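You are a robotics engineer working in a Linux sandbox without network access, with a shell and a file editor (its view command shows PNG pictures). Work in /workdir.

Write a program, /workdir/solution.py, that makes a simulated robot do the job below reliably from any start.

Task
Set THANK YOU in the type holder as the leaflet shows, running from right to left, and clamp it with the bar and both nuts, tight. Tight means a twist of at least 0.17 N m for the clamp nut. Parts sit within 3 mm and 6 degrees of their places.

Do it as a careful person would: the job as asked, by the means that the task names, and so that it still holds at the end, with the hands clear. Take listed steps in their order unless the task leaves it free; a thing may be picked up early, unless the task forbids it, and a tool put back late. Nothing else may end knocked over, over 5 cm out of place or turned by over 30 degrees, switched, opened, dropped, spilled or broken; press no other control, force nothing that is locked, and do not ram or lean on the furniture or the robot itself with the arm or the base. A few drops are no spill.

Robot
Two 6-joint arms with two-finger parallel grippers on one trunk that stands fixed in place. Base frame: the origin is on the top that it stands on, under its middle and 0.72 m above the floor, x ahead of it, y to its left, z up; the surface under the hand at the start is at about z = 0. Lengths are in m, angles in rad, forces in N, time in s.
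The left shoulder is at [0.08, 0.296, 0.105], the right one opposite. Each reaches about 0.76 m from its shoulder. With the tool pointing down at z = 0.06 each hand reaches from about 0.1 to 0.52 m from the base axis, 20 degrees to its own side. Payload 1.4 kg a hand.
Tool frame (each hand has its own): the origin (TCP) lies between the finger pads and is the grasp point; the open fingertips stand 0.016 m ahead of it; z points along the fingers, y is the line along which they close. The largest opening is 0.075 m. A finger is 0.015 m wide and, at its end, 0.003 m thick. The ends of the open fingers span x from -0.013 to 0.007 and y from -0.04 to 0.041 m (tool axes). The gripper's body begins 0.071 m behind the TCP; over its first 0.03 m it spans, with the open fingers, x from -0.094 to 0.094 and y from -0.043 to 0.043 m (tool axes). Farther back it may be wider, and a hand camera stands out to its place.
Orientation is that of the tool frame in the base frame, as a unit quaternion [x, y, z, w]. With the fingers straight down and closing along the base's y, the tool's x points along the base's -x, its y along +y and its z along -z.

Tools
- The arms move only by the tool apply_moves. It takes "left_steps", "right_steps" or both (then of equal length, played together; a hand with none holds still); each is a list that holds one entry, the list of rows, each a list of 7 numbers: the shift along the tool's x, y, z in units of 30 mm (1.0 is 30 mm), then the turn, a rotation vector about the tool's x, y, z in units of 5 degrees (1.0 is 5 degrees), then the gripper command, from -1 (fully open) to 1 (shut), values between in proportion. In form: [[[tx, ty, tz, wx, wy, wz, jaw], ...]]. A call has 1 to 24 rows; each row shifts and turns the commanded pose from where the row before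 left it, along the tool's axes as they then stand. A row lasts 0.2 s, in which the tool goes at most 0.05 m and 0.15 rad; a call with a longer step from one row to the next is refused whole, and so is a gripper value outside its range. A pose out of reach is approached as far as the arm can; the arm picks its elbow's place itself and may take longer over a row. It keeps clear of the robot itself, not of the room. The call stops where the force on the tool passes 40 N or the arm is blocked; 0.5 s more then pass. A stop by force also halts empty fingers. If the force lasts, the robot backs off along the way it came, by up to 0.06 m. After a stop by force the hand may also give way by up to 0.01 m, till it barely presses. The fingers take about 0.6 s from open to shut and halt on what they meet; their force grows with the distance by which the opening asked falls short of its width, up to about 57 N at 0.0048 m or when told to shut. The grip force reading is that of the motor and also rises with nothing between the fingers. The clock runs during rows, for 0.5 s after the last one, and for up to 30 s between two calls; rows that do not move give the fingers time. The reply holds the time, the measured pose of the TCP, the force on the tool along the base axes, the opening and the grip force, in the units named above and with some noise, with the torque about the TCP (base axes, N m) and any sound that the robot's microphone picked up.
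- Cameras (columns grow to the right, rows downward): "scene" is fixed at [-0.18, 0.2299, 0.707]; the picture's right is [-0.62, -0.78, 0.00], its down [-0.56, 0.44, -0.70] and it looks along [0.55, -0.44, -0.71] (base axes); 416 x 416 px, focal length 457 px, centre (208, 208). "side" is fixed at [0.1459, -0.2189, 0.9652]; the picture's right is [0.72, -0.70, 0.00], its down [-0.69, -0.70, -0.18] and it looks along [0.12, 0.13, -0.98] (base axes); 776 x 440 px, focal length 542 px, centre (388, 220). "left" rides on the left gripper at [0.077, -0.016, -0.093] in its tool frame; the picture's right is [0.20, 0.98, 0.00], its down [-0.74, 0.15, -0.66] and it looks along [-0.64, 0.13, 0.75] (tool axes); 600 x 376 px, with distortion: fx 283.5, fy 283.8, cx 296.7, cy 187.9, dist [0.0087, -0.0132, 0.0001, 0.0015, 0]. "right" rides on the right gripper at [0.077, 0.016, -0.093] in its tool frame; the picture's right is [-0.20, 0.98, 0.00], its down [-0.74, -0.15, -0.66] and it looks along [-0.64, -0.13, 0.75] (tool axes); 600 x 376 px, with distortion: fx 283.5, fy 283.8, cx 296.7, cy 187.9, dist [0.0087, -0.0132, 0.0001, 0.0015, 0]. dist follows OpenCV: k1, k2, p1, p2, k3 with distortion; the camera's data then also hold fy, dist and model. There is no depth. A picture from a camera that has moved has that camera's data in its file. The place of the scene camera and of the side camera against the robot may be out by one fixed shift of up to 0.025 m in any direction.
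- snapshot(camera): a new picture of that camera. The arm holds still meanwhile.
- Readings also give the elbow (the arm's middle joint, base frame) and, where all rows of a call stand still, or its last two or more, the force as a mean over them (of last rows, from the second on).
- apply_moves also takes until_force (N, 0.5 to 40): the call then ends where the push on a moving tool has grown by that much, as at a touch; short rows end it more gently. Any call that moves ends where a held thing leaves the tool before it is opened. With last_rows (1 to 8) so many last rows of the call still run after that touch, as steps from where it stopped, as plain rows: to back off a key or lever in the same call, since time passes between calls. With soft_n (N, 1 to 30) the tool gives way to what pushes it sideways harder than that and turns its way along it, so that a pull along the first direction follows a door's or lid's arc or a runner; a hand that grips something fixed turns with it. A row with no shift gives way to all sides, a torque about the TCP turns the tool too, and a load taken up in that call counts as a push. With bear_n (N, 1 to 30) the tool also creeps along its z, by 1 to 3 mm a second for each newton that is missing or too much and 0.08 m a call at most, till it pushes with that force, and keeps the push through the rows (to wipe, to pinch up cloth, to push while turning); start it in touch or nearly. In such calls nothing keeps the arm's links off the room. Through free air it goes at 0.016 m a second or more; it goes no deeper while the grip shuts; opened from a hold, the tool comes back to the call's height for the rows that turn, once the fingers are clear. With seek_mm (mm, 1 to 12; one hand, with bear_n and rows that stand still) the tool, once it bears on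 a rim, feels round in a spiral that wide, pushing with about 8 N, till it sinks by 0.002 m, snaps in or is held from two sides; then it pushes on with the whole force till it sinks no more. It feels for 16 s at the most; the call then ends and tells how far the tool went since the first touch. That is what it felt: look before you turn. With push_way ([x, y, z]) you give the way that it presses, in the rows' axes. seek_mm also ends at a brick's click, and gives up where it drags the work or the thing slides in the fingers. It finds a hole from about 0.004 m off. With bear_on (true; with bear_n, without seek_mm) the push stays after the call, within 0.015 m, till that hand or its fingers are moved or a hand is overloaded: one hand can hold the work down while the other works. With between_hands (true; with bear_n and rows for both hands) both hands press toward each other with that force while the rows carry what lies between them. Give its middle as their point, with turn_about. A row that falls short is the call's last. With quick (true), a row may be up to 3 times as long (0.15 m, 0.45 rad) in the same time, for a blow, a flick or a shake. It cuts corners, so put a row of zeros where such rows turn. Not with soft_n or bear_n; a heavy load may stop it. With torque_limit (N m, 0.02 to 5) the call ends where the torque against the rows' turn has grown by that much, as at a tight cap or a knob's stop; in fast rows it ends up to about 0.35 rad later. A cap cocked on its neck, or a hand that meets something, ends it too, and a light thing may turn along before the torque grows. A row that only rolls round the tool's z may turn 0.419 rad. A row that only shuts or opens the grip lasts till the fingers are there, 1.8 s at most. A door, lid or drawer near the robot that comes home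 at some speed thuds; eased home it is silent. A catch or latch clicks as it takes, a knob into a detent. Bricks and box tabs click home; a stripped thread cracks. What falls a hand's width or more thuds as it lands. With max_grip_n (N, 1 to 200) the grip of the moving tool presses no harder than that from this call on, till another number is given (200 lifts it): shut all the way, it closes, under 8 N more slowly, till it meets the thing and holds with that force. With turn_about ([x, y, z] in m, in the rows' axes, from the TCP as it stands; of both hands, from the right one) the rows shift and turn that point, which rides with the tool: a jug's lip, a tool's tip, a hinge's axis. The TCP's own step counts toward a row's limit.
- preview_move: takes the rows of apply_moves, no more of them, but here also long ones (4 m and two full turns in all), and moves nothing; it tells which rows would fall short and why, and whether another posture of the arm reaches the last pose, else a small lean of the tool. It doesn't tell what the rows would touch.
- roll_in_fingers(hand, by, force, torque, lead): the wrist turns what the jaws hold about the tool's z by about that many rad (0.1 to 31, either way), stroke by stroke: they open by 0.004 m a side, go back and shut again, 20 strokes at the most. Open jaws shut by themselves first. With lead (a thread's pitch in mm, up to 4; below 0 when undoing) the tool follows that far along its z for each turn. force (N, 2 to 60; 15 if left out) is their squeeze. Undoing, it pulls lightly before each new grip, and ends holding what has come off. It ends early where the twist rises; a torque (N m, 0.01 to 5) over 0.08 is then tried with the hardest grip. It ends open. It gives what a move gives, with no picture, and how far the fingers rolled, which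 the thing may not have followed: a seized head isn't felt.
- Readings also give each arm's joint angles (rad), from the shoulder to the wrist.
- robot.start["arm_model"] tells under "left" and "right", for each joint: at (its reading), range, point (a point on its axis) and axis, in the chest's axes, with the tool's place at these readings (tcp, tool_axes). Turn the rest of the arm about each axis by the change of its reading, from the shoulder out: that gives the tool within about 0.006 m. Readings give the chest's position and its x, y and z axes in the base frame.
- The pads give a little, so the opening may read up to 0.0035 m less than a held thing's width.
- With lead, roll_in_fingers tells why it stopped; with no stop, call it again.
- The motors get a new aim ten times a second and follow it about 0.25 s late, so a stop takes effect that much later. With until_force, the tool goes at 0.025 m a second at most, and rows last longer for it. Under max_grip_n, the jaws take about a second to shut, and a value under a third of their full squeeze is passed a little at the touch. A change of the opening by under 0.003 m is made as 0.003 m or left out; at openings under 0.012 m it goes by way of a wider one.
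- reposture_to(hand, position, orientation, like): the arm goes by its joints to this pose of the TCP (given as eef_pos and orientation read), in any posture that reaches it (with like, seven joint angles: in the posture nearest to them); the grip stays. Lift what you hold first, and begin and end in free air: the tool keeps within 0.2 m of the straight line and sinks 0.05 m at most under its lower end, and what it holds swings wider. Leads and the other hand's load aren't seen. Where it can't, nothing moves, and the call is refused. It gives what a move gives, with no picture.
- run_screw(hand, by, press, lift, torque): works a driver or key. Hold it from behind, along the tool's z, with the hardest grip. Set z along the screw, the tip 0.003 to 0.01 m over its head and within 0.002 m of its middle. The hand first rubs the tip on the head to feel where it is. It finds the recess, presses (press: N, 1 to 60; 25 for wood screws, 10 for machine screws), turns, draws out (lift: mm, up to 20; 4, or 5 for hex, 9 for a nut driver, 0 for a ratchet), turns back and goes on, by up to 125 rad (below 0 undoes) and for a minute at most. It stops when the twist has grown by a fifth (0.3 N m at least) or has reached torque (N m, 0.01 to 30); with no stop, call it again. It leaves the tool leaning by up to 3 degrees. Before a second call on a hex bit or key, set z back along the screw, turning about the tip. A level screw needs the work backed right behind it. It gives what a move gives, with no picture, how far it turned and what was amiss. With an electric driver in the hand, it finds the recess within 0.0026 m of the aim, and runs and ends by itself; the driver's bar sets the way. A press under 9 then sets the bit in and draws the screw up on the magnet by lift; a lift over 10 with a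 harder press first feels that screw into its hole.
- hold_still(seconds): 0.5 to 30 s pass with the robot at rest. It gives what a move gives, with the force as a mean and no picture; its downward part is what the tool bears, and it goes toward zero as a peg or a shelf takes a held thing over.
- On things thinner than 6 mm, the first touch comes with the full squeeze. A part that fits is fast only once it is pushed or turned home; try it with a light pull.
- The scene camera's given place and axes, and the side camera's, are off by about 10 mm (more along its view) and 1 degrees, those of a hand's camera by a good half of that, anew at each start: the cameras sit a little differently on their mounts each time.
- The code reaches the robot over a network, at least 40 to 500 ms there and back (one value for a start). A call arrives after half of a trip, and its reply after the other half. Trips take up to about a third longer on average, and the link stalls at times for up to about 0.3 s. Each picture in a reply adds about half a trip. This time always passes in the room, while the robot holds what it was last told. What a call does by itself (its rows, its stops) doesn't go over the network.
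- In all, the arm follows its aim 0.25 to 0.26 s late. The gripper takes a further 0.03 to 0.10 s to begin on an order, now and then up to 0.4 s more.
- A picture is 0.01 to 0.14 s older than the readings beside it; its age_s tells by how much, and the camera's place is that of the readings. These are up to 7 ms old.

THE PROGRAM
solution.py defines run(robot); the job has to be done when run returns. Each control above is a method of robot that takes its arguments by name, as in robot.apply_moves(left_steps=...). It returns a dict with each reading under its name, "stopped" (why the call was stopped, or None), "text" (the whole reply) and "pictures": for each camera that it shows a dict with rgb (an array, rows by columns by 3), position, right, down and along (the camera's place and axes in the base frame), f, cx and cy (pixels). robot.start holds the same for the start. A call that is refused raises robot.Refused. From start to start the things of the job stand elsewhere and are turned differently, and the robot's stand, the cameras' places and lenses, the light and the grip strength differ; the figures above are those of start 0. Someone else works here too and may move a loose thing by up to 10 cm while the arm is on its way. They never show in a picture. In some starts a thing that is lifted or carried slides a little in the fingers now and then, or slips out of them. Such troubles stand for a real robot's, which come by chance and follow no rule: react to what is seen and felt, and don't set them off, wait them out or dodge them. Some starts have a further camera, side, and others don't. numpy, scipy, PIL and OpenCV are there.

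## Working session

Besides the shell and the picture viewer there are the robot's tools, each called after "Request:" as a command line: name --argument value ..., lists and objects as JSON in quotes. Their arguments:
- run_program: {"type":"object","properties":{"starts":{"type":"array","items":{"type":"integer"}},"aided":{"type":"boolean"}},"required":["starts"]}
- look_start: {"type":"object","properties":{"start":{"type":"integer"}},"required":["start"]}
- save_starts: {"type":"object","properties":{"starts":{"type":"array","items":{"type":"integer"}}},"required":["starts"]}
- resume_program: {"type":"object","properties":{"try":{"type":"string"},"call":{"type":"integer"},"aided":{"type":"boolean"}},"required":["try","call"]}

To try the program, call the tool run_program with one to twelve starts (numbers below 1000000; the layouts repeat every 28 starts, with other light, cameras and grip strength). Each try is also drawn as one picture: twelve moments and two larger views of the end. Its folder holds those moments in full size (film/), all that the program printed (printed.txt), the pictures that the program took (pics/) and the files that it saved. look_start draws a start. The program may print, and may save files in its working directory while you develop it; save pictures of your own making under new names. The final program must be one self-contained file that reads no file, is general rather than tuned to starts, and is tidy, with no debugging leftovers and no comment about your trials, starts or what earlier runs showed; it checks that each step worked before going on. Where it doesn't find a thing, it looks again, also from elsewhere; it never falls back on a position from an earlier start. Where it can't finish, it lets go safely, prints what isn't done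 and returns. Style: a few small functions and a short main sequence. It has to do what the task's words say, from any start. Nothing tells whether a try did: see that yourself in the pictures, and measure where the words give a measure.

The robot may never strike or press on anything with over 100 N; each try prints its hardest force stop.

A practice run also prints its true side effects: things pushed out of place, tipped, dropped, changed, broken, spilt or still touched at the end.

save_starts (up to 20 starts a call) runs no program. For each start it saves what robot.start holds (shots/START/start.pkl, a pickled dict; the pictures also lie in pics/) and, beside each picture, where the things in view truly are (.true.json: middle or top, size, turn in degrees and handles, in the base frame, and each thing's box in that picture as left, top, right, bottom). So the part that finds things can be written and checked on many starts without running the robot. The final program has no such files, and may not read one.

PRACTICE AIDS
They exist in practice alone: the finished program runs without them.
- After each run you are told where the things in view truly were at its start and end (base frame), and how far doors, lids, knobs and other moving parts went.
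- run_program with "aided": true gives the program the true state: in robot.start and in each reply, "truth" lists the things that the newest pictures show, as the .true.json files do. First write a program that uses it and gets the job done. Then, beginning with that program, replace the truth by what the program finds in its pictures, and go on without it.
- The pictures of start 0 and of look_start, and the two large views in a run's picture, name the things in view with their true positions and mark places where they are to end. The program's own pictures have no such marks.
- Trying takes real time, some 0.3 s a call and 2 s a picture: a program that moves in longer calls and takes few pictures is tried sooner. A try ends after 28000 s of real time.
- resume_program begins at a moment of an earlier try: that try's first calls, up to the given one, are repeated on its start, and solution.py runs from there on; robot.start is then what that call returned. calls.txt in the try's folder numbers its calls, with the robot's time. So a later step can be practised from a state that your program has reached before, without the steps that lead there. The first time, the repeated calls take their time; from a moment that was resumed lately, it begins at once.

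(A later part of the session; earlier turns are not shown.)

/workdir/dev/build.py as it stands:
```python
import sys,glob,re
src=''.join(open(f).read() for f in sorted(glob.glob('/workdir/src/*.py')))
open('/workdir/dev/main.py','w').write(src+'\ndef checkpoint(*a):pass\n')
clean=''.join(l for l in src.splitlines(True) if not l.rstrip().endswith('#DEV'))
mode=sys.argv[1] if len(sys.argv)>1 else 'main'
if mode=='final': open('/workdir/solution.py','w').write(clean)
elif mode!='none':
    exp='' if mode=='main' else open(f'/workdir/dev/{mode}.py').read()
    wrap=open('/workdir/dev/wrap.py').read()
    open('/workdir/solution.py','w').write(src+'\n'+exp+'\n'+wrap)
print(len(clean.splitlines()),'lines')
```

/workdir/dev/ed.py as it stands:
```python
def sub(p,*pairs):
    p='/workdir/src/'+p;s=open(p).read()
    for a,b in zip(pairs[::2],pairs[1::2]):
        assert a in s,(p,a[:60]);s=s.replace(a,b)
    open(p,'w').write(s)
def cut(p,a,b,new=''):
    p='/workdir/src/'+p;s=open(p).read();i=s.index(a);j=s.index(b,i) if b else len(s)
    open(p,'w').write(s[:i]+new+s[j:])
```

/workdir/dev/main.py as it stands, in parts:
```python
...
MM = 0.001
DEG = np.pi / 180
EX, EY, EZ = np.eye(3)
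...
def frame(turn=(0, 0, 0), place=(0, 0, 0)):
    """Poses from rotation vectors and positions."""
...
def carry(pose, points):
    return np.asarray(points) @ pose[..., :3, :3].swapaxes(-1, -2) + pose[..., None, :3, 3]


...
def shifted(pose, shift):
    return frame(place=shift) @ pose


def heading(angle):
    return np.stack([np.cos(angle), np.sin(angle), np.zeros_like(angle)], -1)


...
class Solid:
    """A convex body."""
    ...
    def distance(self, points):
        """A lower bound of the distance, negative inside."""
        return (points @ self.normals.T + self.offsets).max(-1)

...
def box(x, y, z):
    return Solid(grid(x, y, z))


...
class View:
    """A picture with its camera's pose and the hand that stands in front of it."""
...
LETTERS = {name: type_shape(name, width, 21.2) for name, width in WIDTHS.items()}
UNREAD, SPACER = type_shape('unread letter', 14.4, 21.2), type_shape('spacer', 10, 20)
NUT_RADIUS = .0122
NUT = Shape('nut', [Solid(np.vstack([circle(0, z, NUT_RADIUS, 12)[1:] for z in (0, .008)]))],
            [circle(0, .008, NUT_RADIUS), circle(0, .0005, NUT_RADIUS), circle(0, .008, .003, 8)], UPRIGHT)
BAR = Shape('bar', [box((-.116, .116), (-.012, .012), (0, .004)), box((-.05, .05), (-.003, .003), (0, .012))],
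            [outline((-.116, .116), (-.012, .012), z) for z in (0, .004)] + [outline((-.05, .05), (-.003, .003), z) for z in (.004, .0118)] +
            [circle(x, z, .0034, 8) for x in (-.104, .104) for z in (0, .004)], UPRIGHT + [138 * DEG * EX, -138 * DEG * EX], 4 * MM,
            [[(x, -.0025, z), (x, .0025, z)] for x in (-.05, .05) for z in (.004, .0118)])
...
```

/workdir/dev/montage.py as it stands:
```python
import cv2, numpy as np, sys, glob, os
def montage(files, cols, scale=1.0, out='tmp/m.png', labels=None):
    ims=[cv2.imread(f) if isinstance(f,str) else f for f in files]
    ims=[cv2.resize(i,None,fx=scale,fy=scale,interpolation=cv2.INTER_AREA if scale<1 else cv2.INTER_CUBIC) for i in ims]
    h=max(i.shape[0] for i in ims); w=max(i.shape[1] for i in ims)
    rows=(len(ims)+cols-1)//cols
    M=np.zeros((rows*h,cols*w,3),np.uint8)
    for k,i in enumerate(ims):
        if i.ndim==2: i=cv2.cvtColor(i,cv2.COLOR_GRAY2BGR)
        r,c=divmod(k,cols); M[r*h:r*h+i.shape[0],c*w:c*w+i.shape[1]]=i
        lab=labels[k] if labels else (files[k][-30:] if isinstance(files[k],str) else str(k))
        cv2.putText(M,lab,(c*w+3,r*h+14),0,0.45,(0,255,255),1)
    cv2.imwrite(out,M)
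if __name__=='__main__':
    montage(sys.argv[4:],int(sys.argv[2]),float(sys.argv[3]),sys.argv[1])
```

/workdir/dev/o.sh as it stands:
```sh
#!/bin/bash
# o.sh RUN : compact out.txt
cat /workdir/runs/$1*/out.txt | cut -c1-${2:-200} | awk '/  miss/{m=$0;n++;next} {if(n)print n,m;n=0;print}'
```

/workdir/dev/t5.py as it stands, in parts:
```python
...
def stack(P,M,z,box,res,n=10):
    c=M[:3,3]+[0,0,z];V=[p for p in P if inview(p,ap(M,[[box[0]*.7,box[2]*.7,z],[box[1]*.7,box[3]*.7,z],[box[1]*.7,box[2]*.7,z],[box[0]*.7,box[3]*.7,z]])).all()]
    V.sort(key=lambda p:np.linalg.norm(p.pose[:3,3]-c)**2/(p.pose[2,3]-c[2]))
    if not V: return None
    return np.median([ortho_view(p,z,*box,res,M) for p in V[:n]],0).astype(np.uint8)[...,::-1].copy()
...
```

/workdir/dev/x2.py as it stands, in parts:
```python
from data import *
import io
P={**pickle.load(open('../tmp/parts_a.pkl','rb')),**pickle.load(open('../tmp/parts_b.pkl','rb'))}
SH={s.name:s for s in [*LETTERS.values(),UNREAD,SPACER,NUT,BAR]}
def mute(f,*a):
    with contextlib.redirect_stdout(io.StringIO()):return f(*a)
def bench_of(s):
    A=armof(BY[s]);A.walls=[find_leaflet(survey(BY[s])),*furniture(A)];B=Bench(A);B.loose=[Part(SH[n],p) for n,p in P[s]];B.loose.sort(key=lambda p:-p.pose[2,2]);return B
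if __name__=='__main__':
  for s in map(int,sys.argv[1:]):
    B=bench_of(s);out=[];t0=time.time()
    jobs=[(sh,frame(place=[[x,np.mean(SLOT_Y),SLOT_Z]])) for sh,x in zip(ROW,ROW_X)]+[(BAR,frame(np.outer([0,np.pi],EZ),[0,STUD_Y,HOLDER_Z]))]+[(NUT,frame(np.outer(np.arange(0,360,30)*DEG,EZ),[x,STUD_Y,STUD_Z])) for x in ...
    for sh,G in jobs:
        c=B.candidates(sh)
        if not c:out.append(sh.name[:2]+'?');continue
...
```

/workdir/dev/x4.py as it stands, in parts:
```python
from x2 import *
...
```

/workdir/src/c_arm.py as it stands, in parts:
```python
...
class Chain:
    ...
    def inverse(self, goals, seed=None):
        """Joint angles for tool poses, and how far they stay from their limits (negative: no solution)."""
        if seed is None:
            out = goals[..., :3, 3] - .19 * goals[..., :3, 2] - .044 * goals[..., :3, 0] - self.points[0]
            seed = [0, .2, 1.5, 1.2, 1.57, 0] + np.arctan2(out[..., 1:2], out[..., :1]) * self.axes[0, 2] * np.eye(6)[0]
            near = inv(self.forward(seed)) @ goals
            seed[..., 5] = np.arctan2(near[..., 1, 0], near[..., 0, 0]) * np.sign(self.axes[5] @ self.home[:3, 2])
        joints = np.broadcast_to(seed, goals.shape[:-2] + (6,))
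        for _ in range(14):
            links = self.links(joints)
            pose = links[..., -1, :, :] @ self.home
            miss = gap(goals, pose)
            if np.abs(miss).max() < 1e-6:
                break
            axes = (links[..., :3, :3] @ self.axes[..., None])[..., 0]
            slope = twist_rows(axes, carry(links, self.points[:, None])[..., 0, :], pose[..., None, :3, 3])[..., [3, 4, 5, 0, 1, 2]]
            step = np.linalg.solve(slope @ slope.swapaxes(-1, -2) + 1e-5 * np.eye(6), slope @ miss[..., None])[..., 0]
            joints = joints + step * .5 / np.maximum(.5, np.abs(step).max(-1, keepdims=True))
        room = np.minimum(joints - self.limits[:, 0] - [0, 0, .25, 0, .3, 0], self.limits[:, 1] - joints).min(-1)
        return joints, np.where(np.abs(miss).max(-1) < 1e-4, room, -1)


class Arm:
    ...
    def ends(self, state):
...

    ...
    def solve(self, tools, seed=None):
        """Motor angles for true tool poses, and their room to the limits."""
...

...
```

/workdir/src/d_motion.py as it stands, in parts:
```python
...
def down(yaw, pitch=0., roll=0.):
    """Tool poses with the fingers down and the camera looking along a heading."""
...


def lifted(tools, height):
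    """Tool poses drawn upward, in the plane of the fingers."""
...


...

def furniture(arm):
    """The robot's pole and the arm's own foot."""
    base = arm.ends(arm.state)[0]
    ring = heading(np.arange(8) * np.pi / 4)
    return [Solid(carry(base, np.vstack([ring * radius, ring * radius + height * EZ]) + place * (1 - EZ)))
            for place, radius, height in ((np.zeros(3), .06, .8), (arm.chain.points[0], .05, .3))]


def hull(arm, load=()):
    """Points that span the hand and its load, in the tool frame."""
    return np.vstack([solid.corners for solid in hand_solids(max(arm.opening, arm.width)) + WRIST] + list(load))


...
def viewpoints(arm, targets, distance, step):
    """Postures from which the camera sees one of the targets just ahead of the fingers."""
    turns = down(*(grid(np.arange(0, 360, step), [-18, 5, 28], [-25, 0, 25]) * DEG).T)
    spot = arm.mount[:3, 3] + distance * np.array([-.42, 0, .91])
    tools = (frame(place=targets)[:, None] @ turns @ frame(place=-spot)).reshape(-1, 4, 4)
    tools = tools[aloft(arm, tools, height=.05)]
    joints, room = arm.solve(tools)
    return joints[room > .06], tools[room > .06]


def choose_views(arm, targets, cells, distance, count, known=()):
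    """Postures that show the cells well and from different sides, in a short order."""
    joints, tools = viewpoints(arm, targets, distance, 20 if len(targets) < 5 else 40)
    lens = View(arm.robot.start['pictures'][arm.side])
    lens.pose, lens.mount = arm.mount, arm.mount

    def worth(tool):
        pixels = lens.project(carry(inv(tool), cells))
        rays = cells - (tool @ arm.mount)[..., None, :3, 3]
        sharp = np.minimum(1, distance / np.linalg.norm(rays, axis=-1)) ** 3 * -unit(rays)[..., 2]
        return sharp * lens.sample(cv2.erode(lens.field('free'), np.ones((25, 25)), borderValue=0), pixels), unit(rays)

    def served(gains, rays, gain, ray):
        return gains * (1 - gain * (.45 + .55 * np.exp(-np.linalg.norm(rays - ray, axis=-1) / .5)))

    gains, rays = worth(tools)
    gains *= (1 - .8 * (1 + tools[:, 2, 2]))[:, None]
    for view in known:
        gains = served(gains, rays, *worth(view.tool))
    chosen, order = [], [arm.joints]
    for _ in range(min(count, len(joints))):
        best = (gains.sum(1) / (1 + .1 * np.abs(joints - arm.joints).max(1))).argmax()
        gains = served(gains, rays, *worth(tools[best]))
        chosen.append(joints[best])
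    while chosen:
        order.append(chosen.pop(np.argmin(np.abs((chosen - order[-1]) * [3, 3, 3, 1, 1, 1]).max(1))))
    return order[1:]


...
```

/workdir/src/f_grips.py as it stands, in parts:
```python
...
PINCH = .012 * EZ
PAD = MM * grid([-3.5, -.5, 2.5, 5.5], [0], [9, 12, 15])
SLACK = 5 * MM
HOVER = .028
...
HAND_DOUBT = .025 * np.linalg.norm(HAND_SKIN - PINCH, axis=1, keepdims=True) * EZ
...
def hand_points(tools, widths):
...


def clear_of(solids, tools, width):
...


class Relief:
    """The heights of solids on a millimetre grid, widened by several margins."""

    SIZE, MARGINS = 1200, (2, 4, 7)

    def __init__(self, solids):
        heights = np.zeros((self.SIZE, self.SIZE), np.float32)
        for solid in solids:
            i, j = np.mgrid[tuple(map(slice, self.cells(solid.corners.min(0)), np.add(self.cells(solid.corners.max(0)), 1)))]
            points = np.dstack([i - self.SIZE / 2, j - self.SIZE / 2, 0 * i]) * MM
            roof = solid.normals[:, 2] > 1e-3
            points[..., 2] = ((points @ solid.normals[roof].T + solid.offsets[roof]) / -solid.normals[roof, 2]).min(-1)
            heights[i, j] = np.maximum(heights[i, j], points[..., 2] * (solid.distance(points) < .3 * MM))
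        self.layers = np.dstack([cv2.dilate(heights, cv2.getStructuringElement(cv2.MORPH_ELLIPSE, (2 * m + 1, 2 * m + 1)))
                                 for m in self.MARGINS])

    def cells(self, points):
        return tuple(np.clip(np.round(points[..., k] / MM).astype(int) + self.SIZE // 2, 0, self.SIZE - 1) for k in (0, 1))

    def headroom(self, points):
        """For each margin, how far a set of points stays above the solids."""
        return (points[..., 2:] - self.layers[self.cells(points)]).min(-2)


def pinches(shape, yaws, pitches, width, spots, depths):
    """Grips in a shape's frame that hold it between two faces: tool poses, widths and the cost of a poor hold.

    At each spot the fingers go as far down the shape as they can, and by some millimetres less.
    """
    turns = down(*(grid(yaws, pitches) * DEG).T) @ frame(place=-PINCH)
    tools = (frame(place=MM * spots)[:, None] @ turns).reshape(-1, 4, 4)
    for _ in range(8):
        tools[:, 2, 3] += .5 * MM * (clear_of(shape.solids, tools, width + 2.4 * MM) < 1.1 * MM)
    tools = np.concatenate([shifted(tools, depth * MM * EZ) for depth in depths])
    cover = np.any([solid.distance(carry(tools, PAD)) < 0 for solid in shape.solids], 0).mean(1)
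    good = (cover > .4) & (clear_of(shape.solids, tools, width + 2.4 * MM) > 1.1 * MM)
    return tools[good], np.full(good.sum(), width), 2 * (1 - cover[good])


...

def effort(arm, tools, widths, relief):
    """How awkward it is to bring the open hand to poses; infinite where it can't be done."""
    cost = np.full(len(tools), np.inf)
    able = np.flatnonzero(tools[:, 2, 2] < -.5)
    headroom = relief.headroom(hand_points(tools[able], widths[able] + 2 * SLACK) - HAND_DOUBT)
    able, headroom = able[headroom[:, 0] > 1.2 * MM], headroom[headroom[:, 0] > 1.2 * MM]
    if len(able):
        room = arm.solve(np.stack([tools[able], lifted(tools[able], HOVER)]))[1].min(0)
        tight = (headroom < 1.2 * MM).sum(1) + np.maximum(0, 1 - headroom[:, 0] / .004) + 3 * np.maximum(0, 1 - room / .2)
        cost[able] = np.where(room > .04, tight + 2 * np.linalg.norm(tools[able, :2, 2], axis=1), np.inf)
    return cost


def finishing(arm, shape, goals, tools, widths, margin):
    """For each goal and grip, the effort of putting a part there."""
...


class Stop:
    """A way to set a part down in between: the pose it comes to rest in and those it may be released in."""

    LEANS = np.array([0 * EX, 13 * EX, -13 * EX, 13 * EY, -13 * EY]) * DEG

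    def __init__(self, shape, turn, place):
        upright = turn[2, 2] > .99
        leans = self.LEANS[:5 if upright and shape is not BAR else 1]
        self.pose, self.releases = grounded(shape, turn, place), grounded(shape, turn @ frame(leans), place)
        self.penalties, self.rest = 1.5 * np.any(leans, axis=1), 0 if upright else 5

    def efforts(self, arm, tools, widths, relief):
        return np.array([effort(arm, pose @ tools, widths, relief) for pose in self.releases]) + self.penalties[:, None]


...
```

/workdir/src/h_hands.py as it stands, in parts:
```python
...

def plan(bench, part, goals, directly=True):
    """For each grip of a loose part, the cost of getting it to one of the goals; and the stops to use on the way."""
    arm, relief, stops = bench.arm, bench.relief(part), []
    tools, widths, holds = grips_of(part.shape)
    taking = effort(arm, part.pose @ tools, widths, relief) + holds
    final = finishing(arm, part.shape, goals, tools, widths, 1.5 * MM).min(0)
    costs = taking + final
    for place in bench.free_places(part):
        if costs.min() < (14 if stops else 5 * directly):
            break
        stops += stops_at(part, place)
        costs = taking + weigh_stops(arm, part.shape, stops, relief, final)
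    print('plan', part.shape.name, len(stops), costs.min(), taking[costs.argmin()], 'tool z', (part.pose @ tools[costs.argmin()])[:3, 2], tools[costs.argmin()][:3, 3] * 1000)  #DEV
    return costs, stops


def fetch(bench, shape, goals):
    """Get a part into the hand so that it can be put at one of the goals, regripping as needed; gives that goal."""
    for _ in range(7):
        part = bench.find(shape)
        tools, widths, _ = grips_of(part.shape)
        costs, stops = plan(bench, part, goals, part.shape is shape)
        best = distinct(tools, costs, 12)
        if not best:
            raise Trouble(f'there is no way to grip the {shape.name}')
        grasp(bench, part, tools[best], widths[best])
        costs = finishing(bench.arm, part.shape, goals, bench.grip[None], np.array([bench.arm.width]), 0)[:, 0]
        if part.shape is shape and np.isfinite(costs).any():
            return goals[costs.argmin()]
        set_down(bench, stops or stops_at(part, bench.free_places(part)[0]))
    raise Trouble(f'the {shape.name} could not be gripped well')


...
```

View /workdir/tmp/m.png

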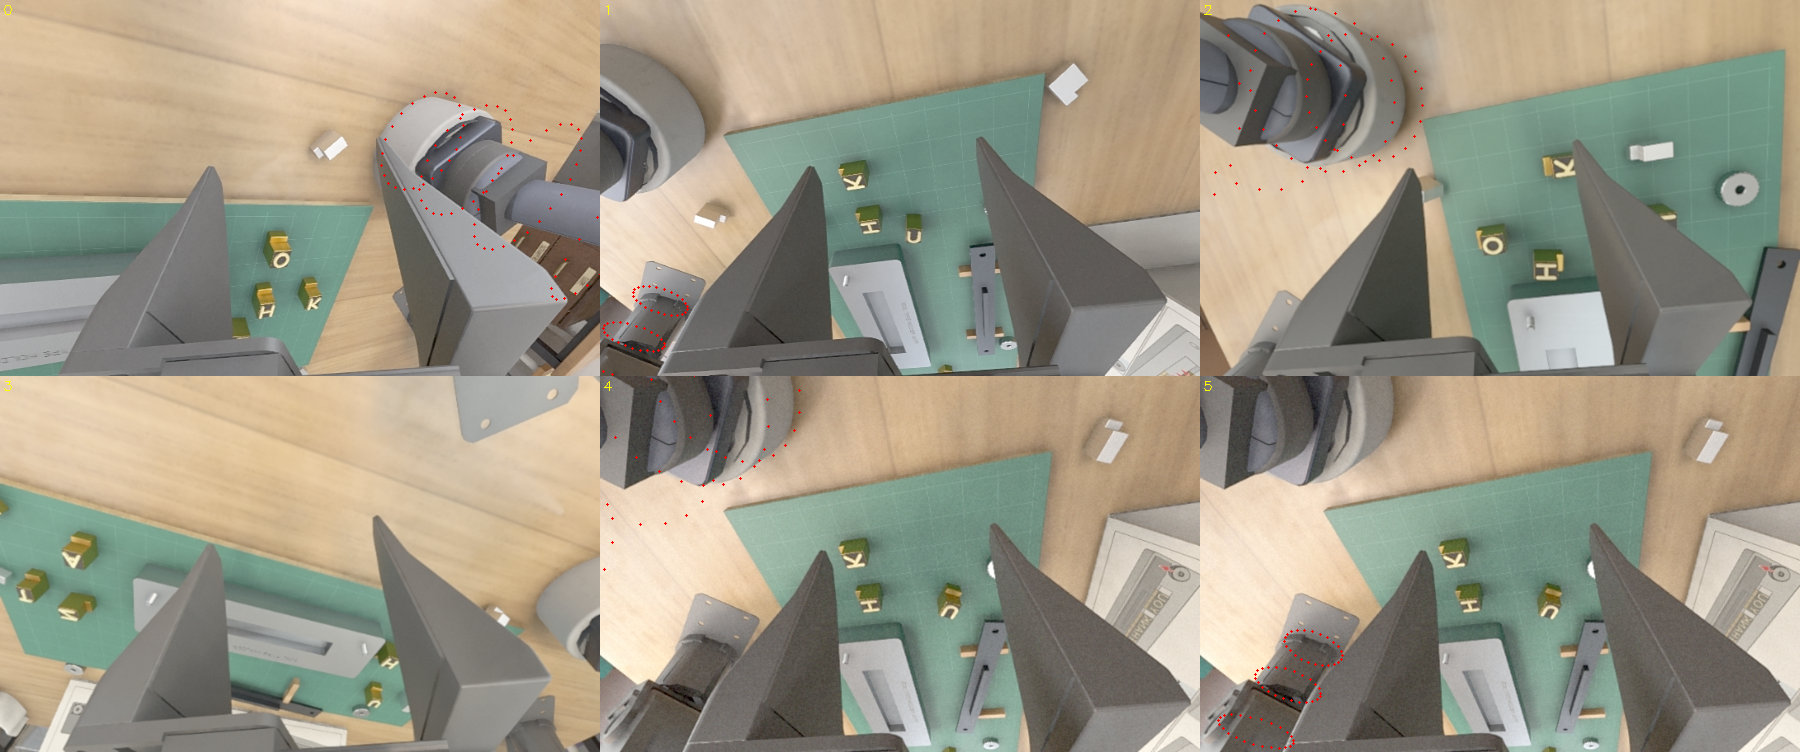

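```bash
cd /workdir/dev; export OMP_NUM_THREADS=1; python3 - <<'E'
from ed import *
sub('c_arm.py','if np.abs(miss).max() < 1e-6','if np.abs(miss).max(initial=0) < 1e-6')
cut('d_motion.py','def furniture','def hull','''def furniture(arm):
    """The robot's pole and the arm's own foot."""
    base, foot = arm.ends(arm.state)[0], arm.chain.points[0] * (1 - EZ)
    ring = heading(np.arange(12) * np.pi / 6)
    return [Solid(carry(base, np.vstack([ring * radius, ring * radius + height * EZ]) + place))
            for place, radius, height in ((0, .055, .045), (0, .043, .12), (0, .028, .8), (foot, .045, .15))]


''')
sub('d_motion.py','''    spot = arm.mount[:3, 3] + distance * np.array([-.42, 0, .91])
    tools = (frame(place=targets)[:, None] @ turns @ frame(place=-spot)).reshape(-1, 4, 4)
''','''    rays = [(-.42, 0, .91)] + [(-.5, side, 1.03) for side in (-.4, 0, .4)] * (len(targets) < 5)
    spots = arm.mount[:3, 3] + distance * np.array(rays)
    tools = (frame(place=targets)[:, None, None] @ turns[:, None] @ frame(place=-spots)).reshape(-1, 4, 4)
''','''    lens = View(arm.robot''','''    if not len(joints):
        return []
    lens = View(arm.robot''')
cut('f_grips.py','def pinches(','def effort','''def pinches(shape, seats, width, pitches, offsets, heights):
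    """Grips in a shape's frame: tool poses, widths and the cost of a poor hold.

    The fingers close along the y axis of a seat, at offsets along its x axis. They go as far down
    its z axis as the shape allows, and stay some heights above that.
    """
    local = frame(place=np.outer(offsets, EX) * MM)[:, None] @ down(0., np.array(pitches) * DEG) @ frame(place=-PINCH)
    tools = (seats[:, None] @ local.reshape(-1, 4, 4)).reshape(-1, 4, 4)
    ups = np.repeat(seats[:, :3, 2], len(tools) // len(seats), 0) * MM

    def free(tools):
        return np.minimum(*[clear_of(shape.solids, tools, width + 2 * slack) for slack in (1.2 * MM, SLACK)]) > 1.1 * MM

    for _ in range(8):
        tools = shifted(tools, .5 * ups * ~free(tools)[:, None])
    tools = np.concatenate([shifted(tools, height * ups) for height in heights])
    cover = np.any([solid.distance(carry(tools, PAD)) < .3 * MM for solid in shape.solids], 0).mean(1)
    good = (cover > .3) & free(tools)
    return tools[good], np.full(good.sum(), width), 3 * (1 - cover[good]) ** 2


def seats(yaws, place, roll=0):
    """Seats for grips at a place in millimetres, rolled about the shape's x axis."""
    return frame(roll * DEG * EX, np.array(place) * MM) @ frame(np.outer(yaws, EZ) * DEG)


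@functools.cache
def grips_of(shape):
    if shape is NUT:
        kinds = [(seats(range(0, 360, 15), (0, 0, 6)), 2 * NUT_RADIUS, range(-70, 71, 10), (-2, 0, 2), (0, 1, 2, 3))]
    elif shape is BAR:
        pitches, offsets = range(-40, 41, 10), (0, -20, 20, -40, 40)
        kinds = [(seats((0, 180), (0, 0, 9.6)), .006, pitches, offsets, (0, 1.4))]
        for roll in (22, 30, 38, 46):
            width = .015 * np.cos(roll * DEG) + .012 * np.sin(roll * DEG)
            kinds += [(seats((0, 180), (0, -4.5 * side, 6), roll * side), width, pitches, offsets, (-1, 0, 1)) for side in (1, -1)]
    else:
        around, top = range(0, 360, 8), 20 if shape is SPACER else 23
        kinds = [(seats((0, 180), (0, 2.5, 14.8)), .018, range(0, 360, 6), np.linspace(-4.4, 4.4, 9), (0, 1.7)),
                 (seats((90, 270), (0, 2.5, 6.5)), shape.width, around, (-2.5, 0, 2.5), (0, 5, 9.5)),
                 (seats((0, 180), (0, 2.5, top / 2), 90), top * MM, around, (-3.5, -2, 0, 2, 3.5), (0,))]
    return [np.concatenate(column) for column in zip(*[pinches(shape, *kind) for kind in kinds])]


def fit_for_work(shape, tools, margin, beside):
    """Which grips let a part be put into its final place, perhaps beside another type."""
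    square = np.abs(tools[:, 1, 1]) > .98
    if shape is NUT:
        return (tools[:, 2, 2] < -.99) & (np.linalg.norm(tools[:, :2, 3], axis=1) < .004 - margin) & (tools[:, 2, 3] < .0215 - margin)
    if shape is BAR:
        return square & (tools[:, 2, 2] < -.85) & (np.abs(tools[:, 0, 3] + PINCH[2] * tools[:, 0, 2]) < .03)
    neighbour, rim = box((shape.width / 2, .03), (-.0095, .0145), (0, .023)), box((-.2, .2), (-.1, .1), (0, .0102))
    return square & (tools[:, 2, 2] < -.72) & (clear_of([rim, neighbour][:1 + beside], tools, .018) > margin)


''')
cut('f_grips.py','def effort','class Stop','''def effort(arm, tools, widths, relief):
    """How awkward it is to bring the open hand to poses; infinite where it can't be done."""
    cost = np.full(len(tools), np.inf)
    able = np.flatnonzero(tools[:, 2, 2] < -.5)
    headroom = relief.headroom(hand_points(tools[able], widths[able] + 2 * SLACK) - HAND_DOUBT)
    able, headroom = able[headroom[:, 0] > 0], headroom[headroom[:, 0] > 0]
    if len(able):
        room = arm.solve(np.stack([tools[able], lifted(tools[able], HOVER)]))[1].min(0)
        tight = np.clip(1 - headroom / .003, 0, 1) @ [1, 1.5, .8, .7] + 3 * np.maximum(0, 1 - room / .2)
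        cost[able] = np.where(room > .04, tight + 2 * np.linalg.norm(tools[able, :2, 2], axis=1), np.inf)
    return cost


''')
sub('f_grips.py','1200, (2, 4, 7)','1200, (1, 2, 4, 7)','''    LEANS = np.array([0 * EX, 13 * EX, -13 * EX, 13 * EY, -13 * EY]) * DEG

''','','''        leans = self.LEANS[:5 if upright and shape is not BAR else 1]
''','''        count, angles = {NUT: (6, (20, 40)), BAR: (2, (15, 30))}.get(shape, (4, (13,) * int(upright)))
        leans = np.vstack([0 * EX, *[angle * DEG * heading(np.arange(count) * 2 * np.pi / count) for angle in angles]])
''','1.5 * np.any(leans, axis=1)','np.linalg.norm(leans, axis=1) / max(angles, default=1) * 1.5 / DEG')
sub('h_hands.py','def plan(','''def finishing(bench, shape, goals, tools, widths, margin):
    """For each goal and grip, the effort of putting a part there."""
    relief, fit = Relief(bench.arm.walls), fit_for_work(shape, tools, margin, bool(bench.placed))
    costs = np.full((len(goals), len(tools)), np.inf)
    costs[:, fit] = [effort(bench.arm, goal @ tools[fit], widths[fit], relief) for goal in goals]
    return costs


def plan(''','finishing(arm, part','finishing(bench, part','finishing(bench.arm, part','finishing(bench, part')
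E
python3 build.py none; python3 - <<'E'
import sys;sys.path.insert(0,'/workdir/dev')
from data import *
for sh in (SPACER,LETTERS['T'],NUT,BAR):
    t=time.time();T,W,C=grips_of(sh);print(sh.name,len(T),fit_for_work(sh,T,.0015,True).sum(),round(time.time()-t,1),dict(zip(*[x.tolist() for x in np.unique((W*1000).round(1),return_counts=True)])))
E
python3 x4.py 9,sp,-194 27,sp,-179 21,sp,-117 22,sp,-218 15,sp,-105 21,nut,-184 23,nut,-198 10,nut,191 13,nut,-151 5,bar,0 8,bar,0 20,bar,0 26,bar,0 39,bar,0 | cut -c1-190
```

```text
1677 lines
spacer 2442 9 1.2 {10.0: 810, 18.0: 1182, 20.0: 450}
T 2414 33 1.0 {13.0: 810, 18.0: 1154, 23.0: 450}
nut 4248 144 0.6 {24.4: 4248}
bar 590 84 0.4 {6.0: 170, 18.4: 60, 19.0: 140, 19.1: 100, 19.2: 120}
9,sp,-194 [-194.56 -135.6    10.31] x [-0.77  0.64  0.  ] z [0.01 0.   1.  ] r 0.236 reach 479 clear 232 both 109 lf [-0.1   0.33]
    h 12.5 w 0.018 tz [-0.46  0.37 -0.81] ty [-0.64 -0.77  0.01] pt [ 6.5 -3.  16. ] [-186.43 -123.48   12.46]
    h 12.5 w 0.018 tz [-0.46  0.37 -0.81] ty [-0.64 -0.77  0.01] pt [ 6.5 -3.  16. ] [-185.58 -124.18   12.45]
27,sp,-179 [-179.56  -95.36    4.95] x [-0.05 -0.02 -1.  ] z [ 0.12 -0.99  0.01] r 0.123 reach 320 clear 34 both 28 lf [-0.19  0.24]
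    h 4.3 w 0.018 tz [-0.05 -0.02 -1.  ] ty [-0.99 -0.12  0.05] pt [-4.7 -3.  16. ] [-159.51  -98.79    4.31]
    h 3.7 w 0.018 tz [-0.06  0.09 -0.99] ty [-0.99 -0.12  0.05] pt [ 6.5 -3.  16. ] [-158.26 -109.47    3.74]
21,sp,-117 [-115.99  -96.1     4.37] x [ 0.06  0.16 -0.98] z [ 0.46 -0.88 -0.12] r 0.225 reach 220 clear 4 both 4 lf [-0.21  0.22]
    h 0.7 w 0.018 tz [ 0.06  0.16 -0.98] ty [-0.89 -0.44 -0.13] pt [ 6.5  3.  16. ] [-121.09 -117.58    0.68]
    h 0.3 w 0.018 tz [ 0.01  0.26 -0.97] ty [-0.89 -0.44 -0.13] pt [ 6.5  3.  16. ] [-122.04 -115.58    0.29]
22,sp,-218 [-217.92  -87.94   14.85] x [ 0.94 -0.29 -0.2 ] z [ 0.01 -0.55  0.84] r 0.262 reach 432 clear 38 both 31 lf [-0.2   0.23]
    h 14.5 w 0.01 tz [-0.19  0.05 -0.98] ty [-0.94  0.29  0.2 ] pt [-4.7 -3.  16. ] [-204.22  -88.3    14.48]
    h 13.9 w 0.01 tz [-0.23 -0.08 -0.97] ty [-0.94  0.29  0.2 ] pt [-4.7 -3.  16. ] [-204.51  -88.85   13.88]
15,sp,-105 [-104.16 -123.93   10.26] x [-0.38  0.93  0.03] z [-0.01 -0.04  1.  ] r 0.073 reach 539 clear 10 both 2 lf [-0.21  0.22]
    h 2.5 w 0.01 tz [-0.48 -0.16 -0.86] ty [-0.38  0.93  0.03] pt [-94.   65.  -63.5] [-18.06 -19.54  32.45]
    h 2.4 w 0.01 tz [-0.48 -0.16 -0.86] ty [-0.38  0.93  0.03] pt [-94.   65.  -63.5] [-20.37 -20.48  32.39]
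21,nut,-184 [-184.02  186.82    3.65] x [ 1.   -0.   -0.03] z [0.03 0.01 1.  ] r 0.515 reach 796 clear 51 both 69 lf [-0.21  0.22]
    h 2.1 w 0.0244 tz [ 0.14  0.29 -0.95] ty [-0.87  0.5   0.02] pt [ 6.5 -3.  16. ] [-168.93  172.6     2.1 ]
    h 2.1 w 0.0244 tz [ 0.14  0.29 -0.95] ty [-0.87  0.5   0.02] pt [ 6.5 -3.  16. ] [-167.93  174.34    2.05]
23,nut,-198 [-197.71  189.63    4.21] x [ 1.    0.   -0.01] z [ 0.01 -0.02  1.  ] r 0.522 reach 706 clear 184 both 152 lf [-0.21  0.22]
    h 3.0 w 0.0244 tz [-0.09  0.35 -0.93] ty [-0.97 -0.26  0.  ] pt [ 6.5 -3.  16. ] [-177.49  192.23    2.96]
    h 2.9 w 0.0244 tz [-0.09  0.35 -0.93] ty [-0.97 -0.26  0.  ] pt [ 6.5 -3.  16. ] [-176.98  190.3     2.92]
10,nut,191 [191.1  173.83  10.6 ] x [1. 0. 0.] z [-0.    0.58  0.82] r 0.552 reach 141 clear 204 both 71 lf [-0.21  0.22]
    h 7.0 w 0.0244 tz [ 0.    0.42 -0.91] ty [-1. -0. -0.] pt [ 6.5  3.  16. ] [170.9  174.12   6.97]
    h 6.4 w 0.0244 tz [ 0.    0.42 -0.91] ty [-1. -0. -0.] pt [ 6.5   2.57 10.43] [171.33 168.51  14.36]
13,nut,-151 [-150.32  172.89   11.41] x [1. 0. 0.] z [-0.01  0.64  0.77] r 0.444 reach 219 clear 212 both 136 lf [-0.28  0.15]
    h 8.6 w 0.0244 tz [ 0.    0.17 -0.99] ty [-1. -0. -0.] pt [ 6.5  3.  16. ] [-170.51  171.86    8.6 ]
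    h 7.7 w 0.0244 tz [ 0.    0.34 -0.94] ty [-1. -0. -0.] pt [ 6.5  3.  16. ] [-170.51  172.82    7.69]
5,bar,0 [ 13.34 136.14  22.9 ] x [ 0.92  0.4  -0.07] z [-0.09  0.38  0.92] r 0.445 reach 79 clear 289 both 71 lf [-0.22  0.21]
    h 14.8 w 0.018403036939492756 tz [ 0.1   0.03 -0.99] ty [-0.4   0.92 -0.01] pt [ 6.5  3.  16. ] [-33.86 129.84  22.85]
    h 13.6 w 0.018990381056766578 tz [-0.11  0.09 -0.99] ty [-0.39  0.91  0.13] pt [-4.7 -3.  16. ] [-10.79 102.66  21.65]
8,bar,0 [  9.19 171.55  13.86] x [-0.99  0.13 -0.04] z [-0.    0.29  0.96] r 0.501 reach 210 clear 52 both 28 lf [-0.21  0.22]
    h 2.8 w 0.018403036939492756 tz [ 0.05  0.09 -0.99] ty [-0.12 -0.99 -0.09] pt [-4.7  3.  16. ] [ 41.65 146.14  10.81]
    h 2.7 w 0.018403036939492756 tz [ 0.05  0.09 -0.99] ty [0.12 0.99 0.09] pt [ 6.5 -3.  16. ] [ 39.87 146.37  10.71]
20,bar,0 [ 29.29 165.51  18.24] x [-0.96  0.26 -0.07] z [0.01 0.33 0.94] r 0.474 reach 206 clear 133 both 95 lf [-0.21  0.22]
    h 7.8 w 0.018403036939492756 tz [-0.08  0.08 -0.99] ty [-0.25 -0.97 -0.06] pt [ 6.5  3.  16. ] [ 48.95 138.4   15.81]
    h 7.6 w 0.018403036939492756 tz [ 0.09  0.04 -1.  ] ty [-0.25 -0.97 -0.06] pt [-4.7  3.  16. ] [ 38.87 141.04  15.65]
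26,bar,0 [ 15.73 176.67  11.59] x [ 1. -0.  0.] z [-0.    0.48  0.88] r 0.49 reach 172 clear 40 both 39 lf [-0.19  0.24]
    h 2.2 w 0.018990381056766578 tz [ 0.    0.02 -1.  ] ty [-0.   -1.   -0.02] pt [ 6.5  3.  16. ] [ 62.21 155.25  10.19]
    h 2.2 w 0.018990381056766578 tz [ 0.    0.02 -1.  ] ty [0.   1.   0.02] pt [ 6.5 -3.  16. ] [ 49.21 155.26  10.17]
39,bar,0 [ 17.38 161.09  17.68] x [-0.98  0.17 -0.07] z [-0.    0.37  0.93] r 0.476 reach 208 clear 176 both 138 lf [-0.21  0.22]
    h 9.5 w 0.018403036939492756 tz [-0.1   0.03 -0.99] ty [-0.17 -0.99 -0.01] pt [ 6.5  3.  16. ] [ 58.88 132.23  17.51]
    h 9.4 w 0.018403036939492756 tz [ 0.07  0.   -1.  ] ty [-0.17 -0.99 -0.01] pt [-4.7  3.  16. ] [ 48.61 134.01  17.38]
```

```bash
cd /workdir/dev; export OMP_NUM_THREADS=1; python3 - <<'E'
from data import *
for sh in (SPACER,):
    T,W,C=grips_of(sh);ok=fit_for_work(sh,T,.0015,True)
    for g,c in sorted(zip(T[ok],C[ok]),key=lambda e:e[1]+2*np.linalg.norm(e[0][:2,2]))[:9]:print('  ',g[:3,0],(g@np.r_[PINCH,1])[:3]*1000,round(c,2))
E
(python3 x2.py 2 3 4 5 8 9 10 12 13 14 > ../tmp/a.txt 2>&1 &) ; timeout 570 python3 x2.py 15 20 21 22 23 26 27 39 17; cat ../tmp/a.txt
```

```text
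   [ 1. -0.  0.] [-3.3  2.5 16.5] 0.19
   [ 1. -0.  0.] [-4.4  2.5 16.5] 0.19
   [ 0.99 -0.   -0.1 ] [-4.4  2.5 17. ] 0.19
   [ 0.99 -0.    0.1 ] [-4.4  2.5 16.5] 0.19
   [ 0.98 -0.   -0.21] [-4.4  2.5 17.5] 0.52
   [ 0.95 -0.   -0.31] [-4.4  2.5 18. ] 0.52
   [ 0.74 -0.    0.67] [-4.4  2.5 18.5] 0.75
   [ 0.81 -0.    0.59] [-4.4  2.5 18. ] 1.02
   [-0.74  0.   -0.67] [-3.3  2.5 19.5] 1.02
15 30 sp5[12,T1] T8[48,T87] H1 A1 N0 K3 sp4 Y1 O0 U0 sp8[12,T2] ba0 nu0 nu1
20 13 sp0 T1 H0 A1 N1 K0 sp6[12,T1] Y2 O0 U0 sp1 ba7[2,T19] nu1 nu2
21 91 sp3 T1 H0 A1 N1 K0 sp1 Y2 O0 U0 sp14[144,T97] ba0 nu8[6,T2] nu8[6,T28]
22 32 sp0 T2 H1 A1 N0 K0 sp1 Y0 O1 U0 sp7[12,T33] ba0 nu9[6,T1] nu1
23 53 sp0 T2 H0 A0 N0 K0 sp4[12,T2] Y0 O1 U2 sp1 ba0 nu6[6,T1] nu8[6,T3]
26 12 sp1 T3 H0 A1 N0 K0 sp4 Y0 O1 U0 sp5[12,T1] ba8[2,T29] nu0 nu1
27 73 sp1 T3 H1 A1 N0 K1 sp0 Y2 O0 U0 sp15[144,T89] ba0 nu7[6,T2] nu8[6,T39]
39 27 sp1 T2 H0 A1 N0 K0 sp0 Y2 O1 U2 sp0 ba7[2,T22] nu7[6,T1] nu1
17 16 sp1 T5[12,T2] H0 A1 N1 K0 sp0 Y2 O0 U2 sp8[12,T1] ba1 nu1 nu1
2 57 sp0 T2 H1 A1 N0 K0 sp1 Y12[48,T87] O1 U0 sp14[144,T87] ba0 nu1 nu1
3 63 sp0 T6[12,T25] H2 A1 N1 K0 sp2 Y12[48,T89] O0 U0 sp11[96,T90] ba0 nu7[6,T1] nu2
4 60 sp0 T2 H0 A1 N0 K0 sp4[12,T1] Y2 O1 U0 sp16[144,T89] bainf[2,T137] nu1 nu1
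5 68 sp0 T10[48,T85] H0 A1 N6[12,T2] K0 sp4 Y0 O1 U2 sp7[12,T4] ba8[2,T23] nu7[6,T1] nu7[6,T3]
8 5 sp0 T2 H0 A1 N1 K0 sp1 Y2 O0 U2 sp4 ba7[2,T17] nu3 nu1
9 53 sp3 T2 H0 A1 N0 K0 sp13[144,T88] Y2 O0 U2 sp? ba0 nu1 nu?
10 26 sp2 T2 H0 A1 N0 K0 sp2 Y2 O1 U0 sp1 ba0 nu1 nu9[6,T35]
```

```bash
cd /workdir/dev; export OMP_NUM_THREADS=1; python3 build.py exp4
```

```text
1677 lines
```

Request:
resume_program --try "020_start7" --call 513

```text
start 7: the program ran to its end; ended at 1748 s after 394 calls; force stops 0; side effects: none; picture: runs/030_start7/film.png
truly, at the start (base frame, m): type holder middle [0.311, -0.113, 0.025], turned -45.0 degrees; blank spacer middle [0.101, -0.121, 0.01], turned -80.0 degrees; letter t type middle [0.512, -0.29, 0.02], turned 174.0 degrees; letter h type middle [0.203, 0.019, 0.02], turned -45.0 degrees; letter a type middle [0.401, -0.263, 0.02], turned -45.0 degrees; letter n type middle [0.451, -0.151, 0.02], turned -25.0 degrees; letter k type middle [0.168, 0.055, 0.02], turned -45.0 degrees; blank spacer middle [0.21, 0.097, 0.018], turned -45.0 degrees; letter y type middle [0.461, -0.322, 0.02], turned 92.0 degrees; letter o type middle [0.161, -0.023, 0.02], turned -45.0 degrees; letter u type middle [0.265, 0.048, 0.02], turned 44.0 degrees; blank spacer middle [0.433, -0.214, 0.018], turned 15.0 degrees; clamp bar middle [0.396, -0.028, 0.024], turned -45.0 degrees; clamp nut middle [0.312, 0.148, 0.004], turned -36.0 degrees; clamp nut middle [0.503, -0.087, 0.012], turned -99.0 degrees; foil type project board middle [0.343, -0.081, 0.009], turned -45.0 degrees
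truly, at the end (base frame, m): type holder middle [0.312, -0.113, 0.025], turned -45.0 degrees; blank spacer middle [0.3, -0.105, 0.03], turned -45.0 degrees; letter t type middle [0.35, -0.156, 0.032], turned -45.0 degrees; letter h type middle [0.341, -0.146, 0.032], turned -45.0 degrees; letter a type middle [0.33, -0.135, 0.032], turned -45.0 degrees; letter n type middle [0.319, -0.124, 0.032], turned -45.0 degrees; letter k type middle [0.309, -0.114, 0.032], turned -45.0 degrees; blank spacer middle [0.262, -0.067, 0.03], turned -45.0 degrees; letter y type middle [0.292, -0.097, 0.032], turned -45.0 degrees; letter o type middle [0.281, -0.087, 0.032], turned -45.0 degrees; letter u type middle [0.27, -0.076, 0.032], turned -45.0 degrees; blank spacer middle [0.358, -0.164, 0.03], turned -45.0 degrees; clamp bar middle [0.296, -0.128, 0.036], turned -45.0 degrees; clamp nut middle [0.369, -0.202, 0.038], turned 18.0 degrees; clamp nut middle [0.223, -0.055, 0.038], turned 16.0 degrees; foil type project board middle [0.343, -0.081, 0.009], turned -45.0 degrees
real 1075 cpu 52 | [394] DONE
```

```bash
cd /workdir/dev; ./o.sh 030 150 | grep -v miss | head -120
```

```text
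[0] CHECKPOINT 12 call 0 t 857.5
[12] examine True nut nut [-184.55  184.97    4.37] 0 64 0.78 3
[12] plan nut 6 6.796097472619026 1.4394099748652711 tool z [-0.    0.34 -0.94] [-0.   -4.1  20.28]
[16] sight nut [-2.11  0.28  0.19  0.4  -0.07 -0.  ] 16 0.63 0.51
[22] sight nut [ 2.09 -0.27  0.06  0.28 -0.   -0.  ] 20 0.7 0.77
[32] hold nut [ 0.32  0.36  0.02 -0.36 -1.05  0.12] 15 15 0.66 0.0224
[34] set_down 5.390049242199313 [ 1.18 89.32 12.17] [-0.3   0.17  0.94] [ 0.01 -0.01 -1.  ]
[35] hold nut [ 0.2   0.08 -0.06  0.1   0.53 -0.03] 18 18 0.72 0.0224
[49] examine True nut nut [ 0.02 89.73 11.78] 0 65 0.73 3
[49] plan nut 0 0.934541534054766 0.934541534054766 tool z [ 0.  0. -1.] [ 1.    1.73 19.  ]
[52] sight nut [-0.15 -0.24  0.14  0.09 -0.12 -0.  ] 27 0.83 0.72
[54] sight nut [ 0.01 -0.13  0.13  0.01 -0.16 -0.  ] 22 0.73 0.71
[62] hold nut [ 0.12 -0.07  0.01 -0.14  0.07 -0.  ] 21 22 0.82 0.0224
[66] hold nut [ 0.05  0.08 -0.02 -0.26  0.22 -0.  ] 18 18 0.75 0.0224
[77] hold nut [ 0.63  0.03  0.09 -0.16 -0.34  0.  ] 20 21 0.77 0.0224
[77] peck [ 0.41  0.34 -2.25  0.22 -0.31 -1.13]
[79] nut [104.06 -22.06  40.42] 0.74
[80] nut [104.06 -22.04  40.35] 0.74
[83] nut [104.14 -21.82  39.48] 0.7
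[93] nut [104.26 -21.81  39.13] 0.74
[105] nut [104.22 -21.99  38.63] 0.66
[115] nut [104.32 -21.88  37.93] 0.76
[129] nut [104.31 -21.92  37.49] 0.75
[144] nut [104.3  -21.8   36.72] 0.72
[154] nut [104.16 -21.92  35.95] 0.73
[165] nut [104.26 -21.91  35.57] 0.72
[176] nut [104.23 -21.93  34.98] 0.72
[186] nut [104.21 -21.86  34.21] 0.69
[201]  twist [-0.04 -0.11  0.06] inf [-7.1 -2.  -1.7] []
[202]  twist [0.06 0.07 0.08] inf [-6.3 -1.4 -0.5] []
[203]  twist [-0.11  0.02  0.04] inf [ 0.3  0.8 -2.6] []
[204]  twist [-0.1   0.05  0.07] inf [-0.8  0.7 -4.1] []
[205]  twist [-0.08  0.01  0.07] inf [ 3.7  1.3 -0.6] []
[206]  twist [0.05 0.07 0.09] inf [ 5.2  2.4 -0.2] []
[207]  twist [-0.06  0.04  0.12] inf [6.7 3.3 0.4] []
[217]  twist [0.   0.06 0.29] 0.32 [-4.8 -0.9  0.1] []
[218]  twist [0.24 0.01 0.38] 0.34 [-6.7 -2.6  0.8] []
[221] CHECKPOINT 13 call 221 t 1354.0
[231] examine True nut nut [117.2  153.92  12.06] 0 73 0.77 3
[231] plan nut 0 2.232075822804083 2.232075822804083 tool z [ 0.    0.01 -1.  ] [ 1.41 -1.41 19.  ]
[234] sight nut [-0.14  0.12  0.11 -0.13 -0.03 -0.  ] 26 0.81 0.62
[237] sight nut [ 0.04  0.16  0.03  0.01 -0.02 -0.  ] 24 0.77 0.59
[247] hold nut [-0.01 -0.29  0.12  0.13  0.33 -0.  ] 21 22 0.8 0.0224
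[252] hold nut [ 0.02 -0.01  0.01  0.05 -0.33 -0.  ] 20 21 0.77 0.0224
[257] hold nut [ 0.19  0.01 -0.1   0.12 -0.26 -0.  ] 22 23 0.81 0.0224
[257] peck [ 0.03 -0.13 -1.72 -0.01  0.5   2.39]
[259] nut [-104.01  -22.03   40.24] 0.7
[260] nut [-104.    -22.05   40.19] 0.69
[264] nut [-103.92  -21.88   39.42] 0.75
[276] nut [-103.84  -21.87   39.05] 0.68
[286] nut [-103.94  -21.84   38.26] 0.71
[296] nut [-103.84  -21.89   37.69] 0.72
[308] nut [-103.83  -21.82   37.3 ] 0.75
[321] nut [-103.89  -21.79   36.64] 0.71
[335] nut [-103.89  -21.81   36.05] 0.71
[345] nut [-103.9   -21.78   35.2 ] 0.72
[355] nut [-103.89  -21.71   34.82] 0.76
[365] nut [-104.    -21.84   33.74] 0.68
[378]  twist [ 0.01 -0.12  0.11] inf [-4.1 -5.8 -2.2] []
[379]  twist [-0.01  0.15  0.06] inf [-4.2 -4.9 -0.5] []
[380]  twist [-0.08 -0.04  0.1 ] inf [-3.6 -5.1 -1.3] []
[381]  twist [ 0.08 -0.01  0.09] inf [3.2 4.5 0.6] []
[382]  twist [-0.1   0.08  0.06] inf [4.2 6.2 1. ] []
[383]  twist [ 0.04 -0.1   0.09] inf [3.2 6.6 1. ] []
[384]  twist [-0.12  0.    0.09] inf [4.5 6.  1.1] []
[390]  twist [0.12 0.05 0.25] 0.37 [-3.6 -7.2  0.8] []
[391]  twist [0.05 0.29 0.4 ] 0.32 [-1.9 -5.9  0.1] []
[394] DONE
```

```bash
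cd /workdir/dev; export OMP_NUM_THREADS=1; python3 build.py main; free -m | head -2
```

```text
1677 lines
               total        used        free      shared  buff/cache   available
Mem:            3984         249        3824          13          70        3735
```

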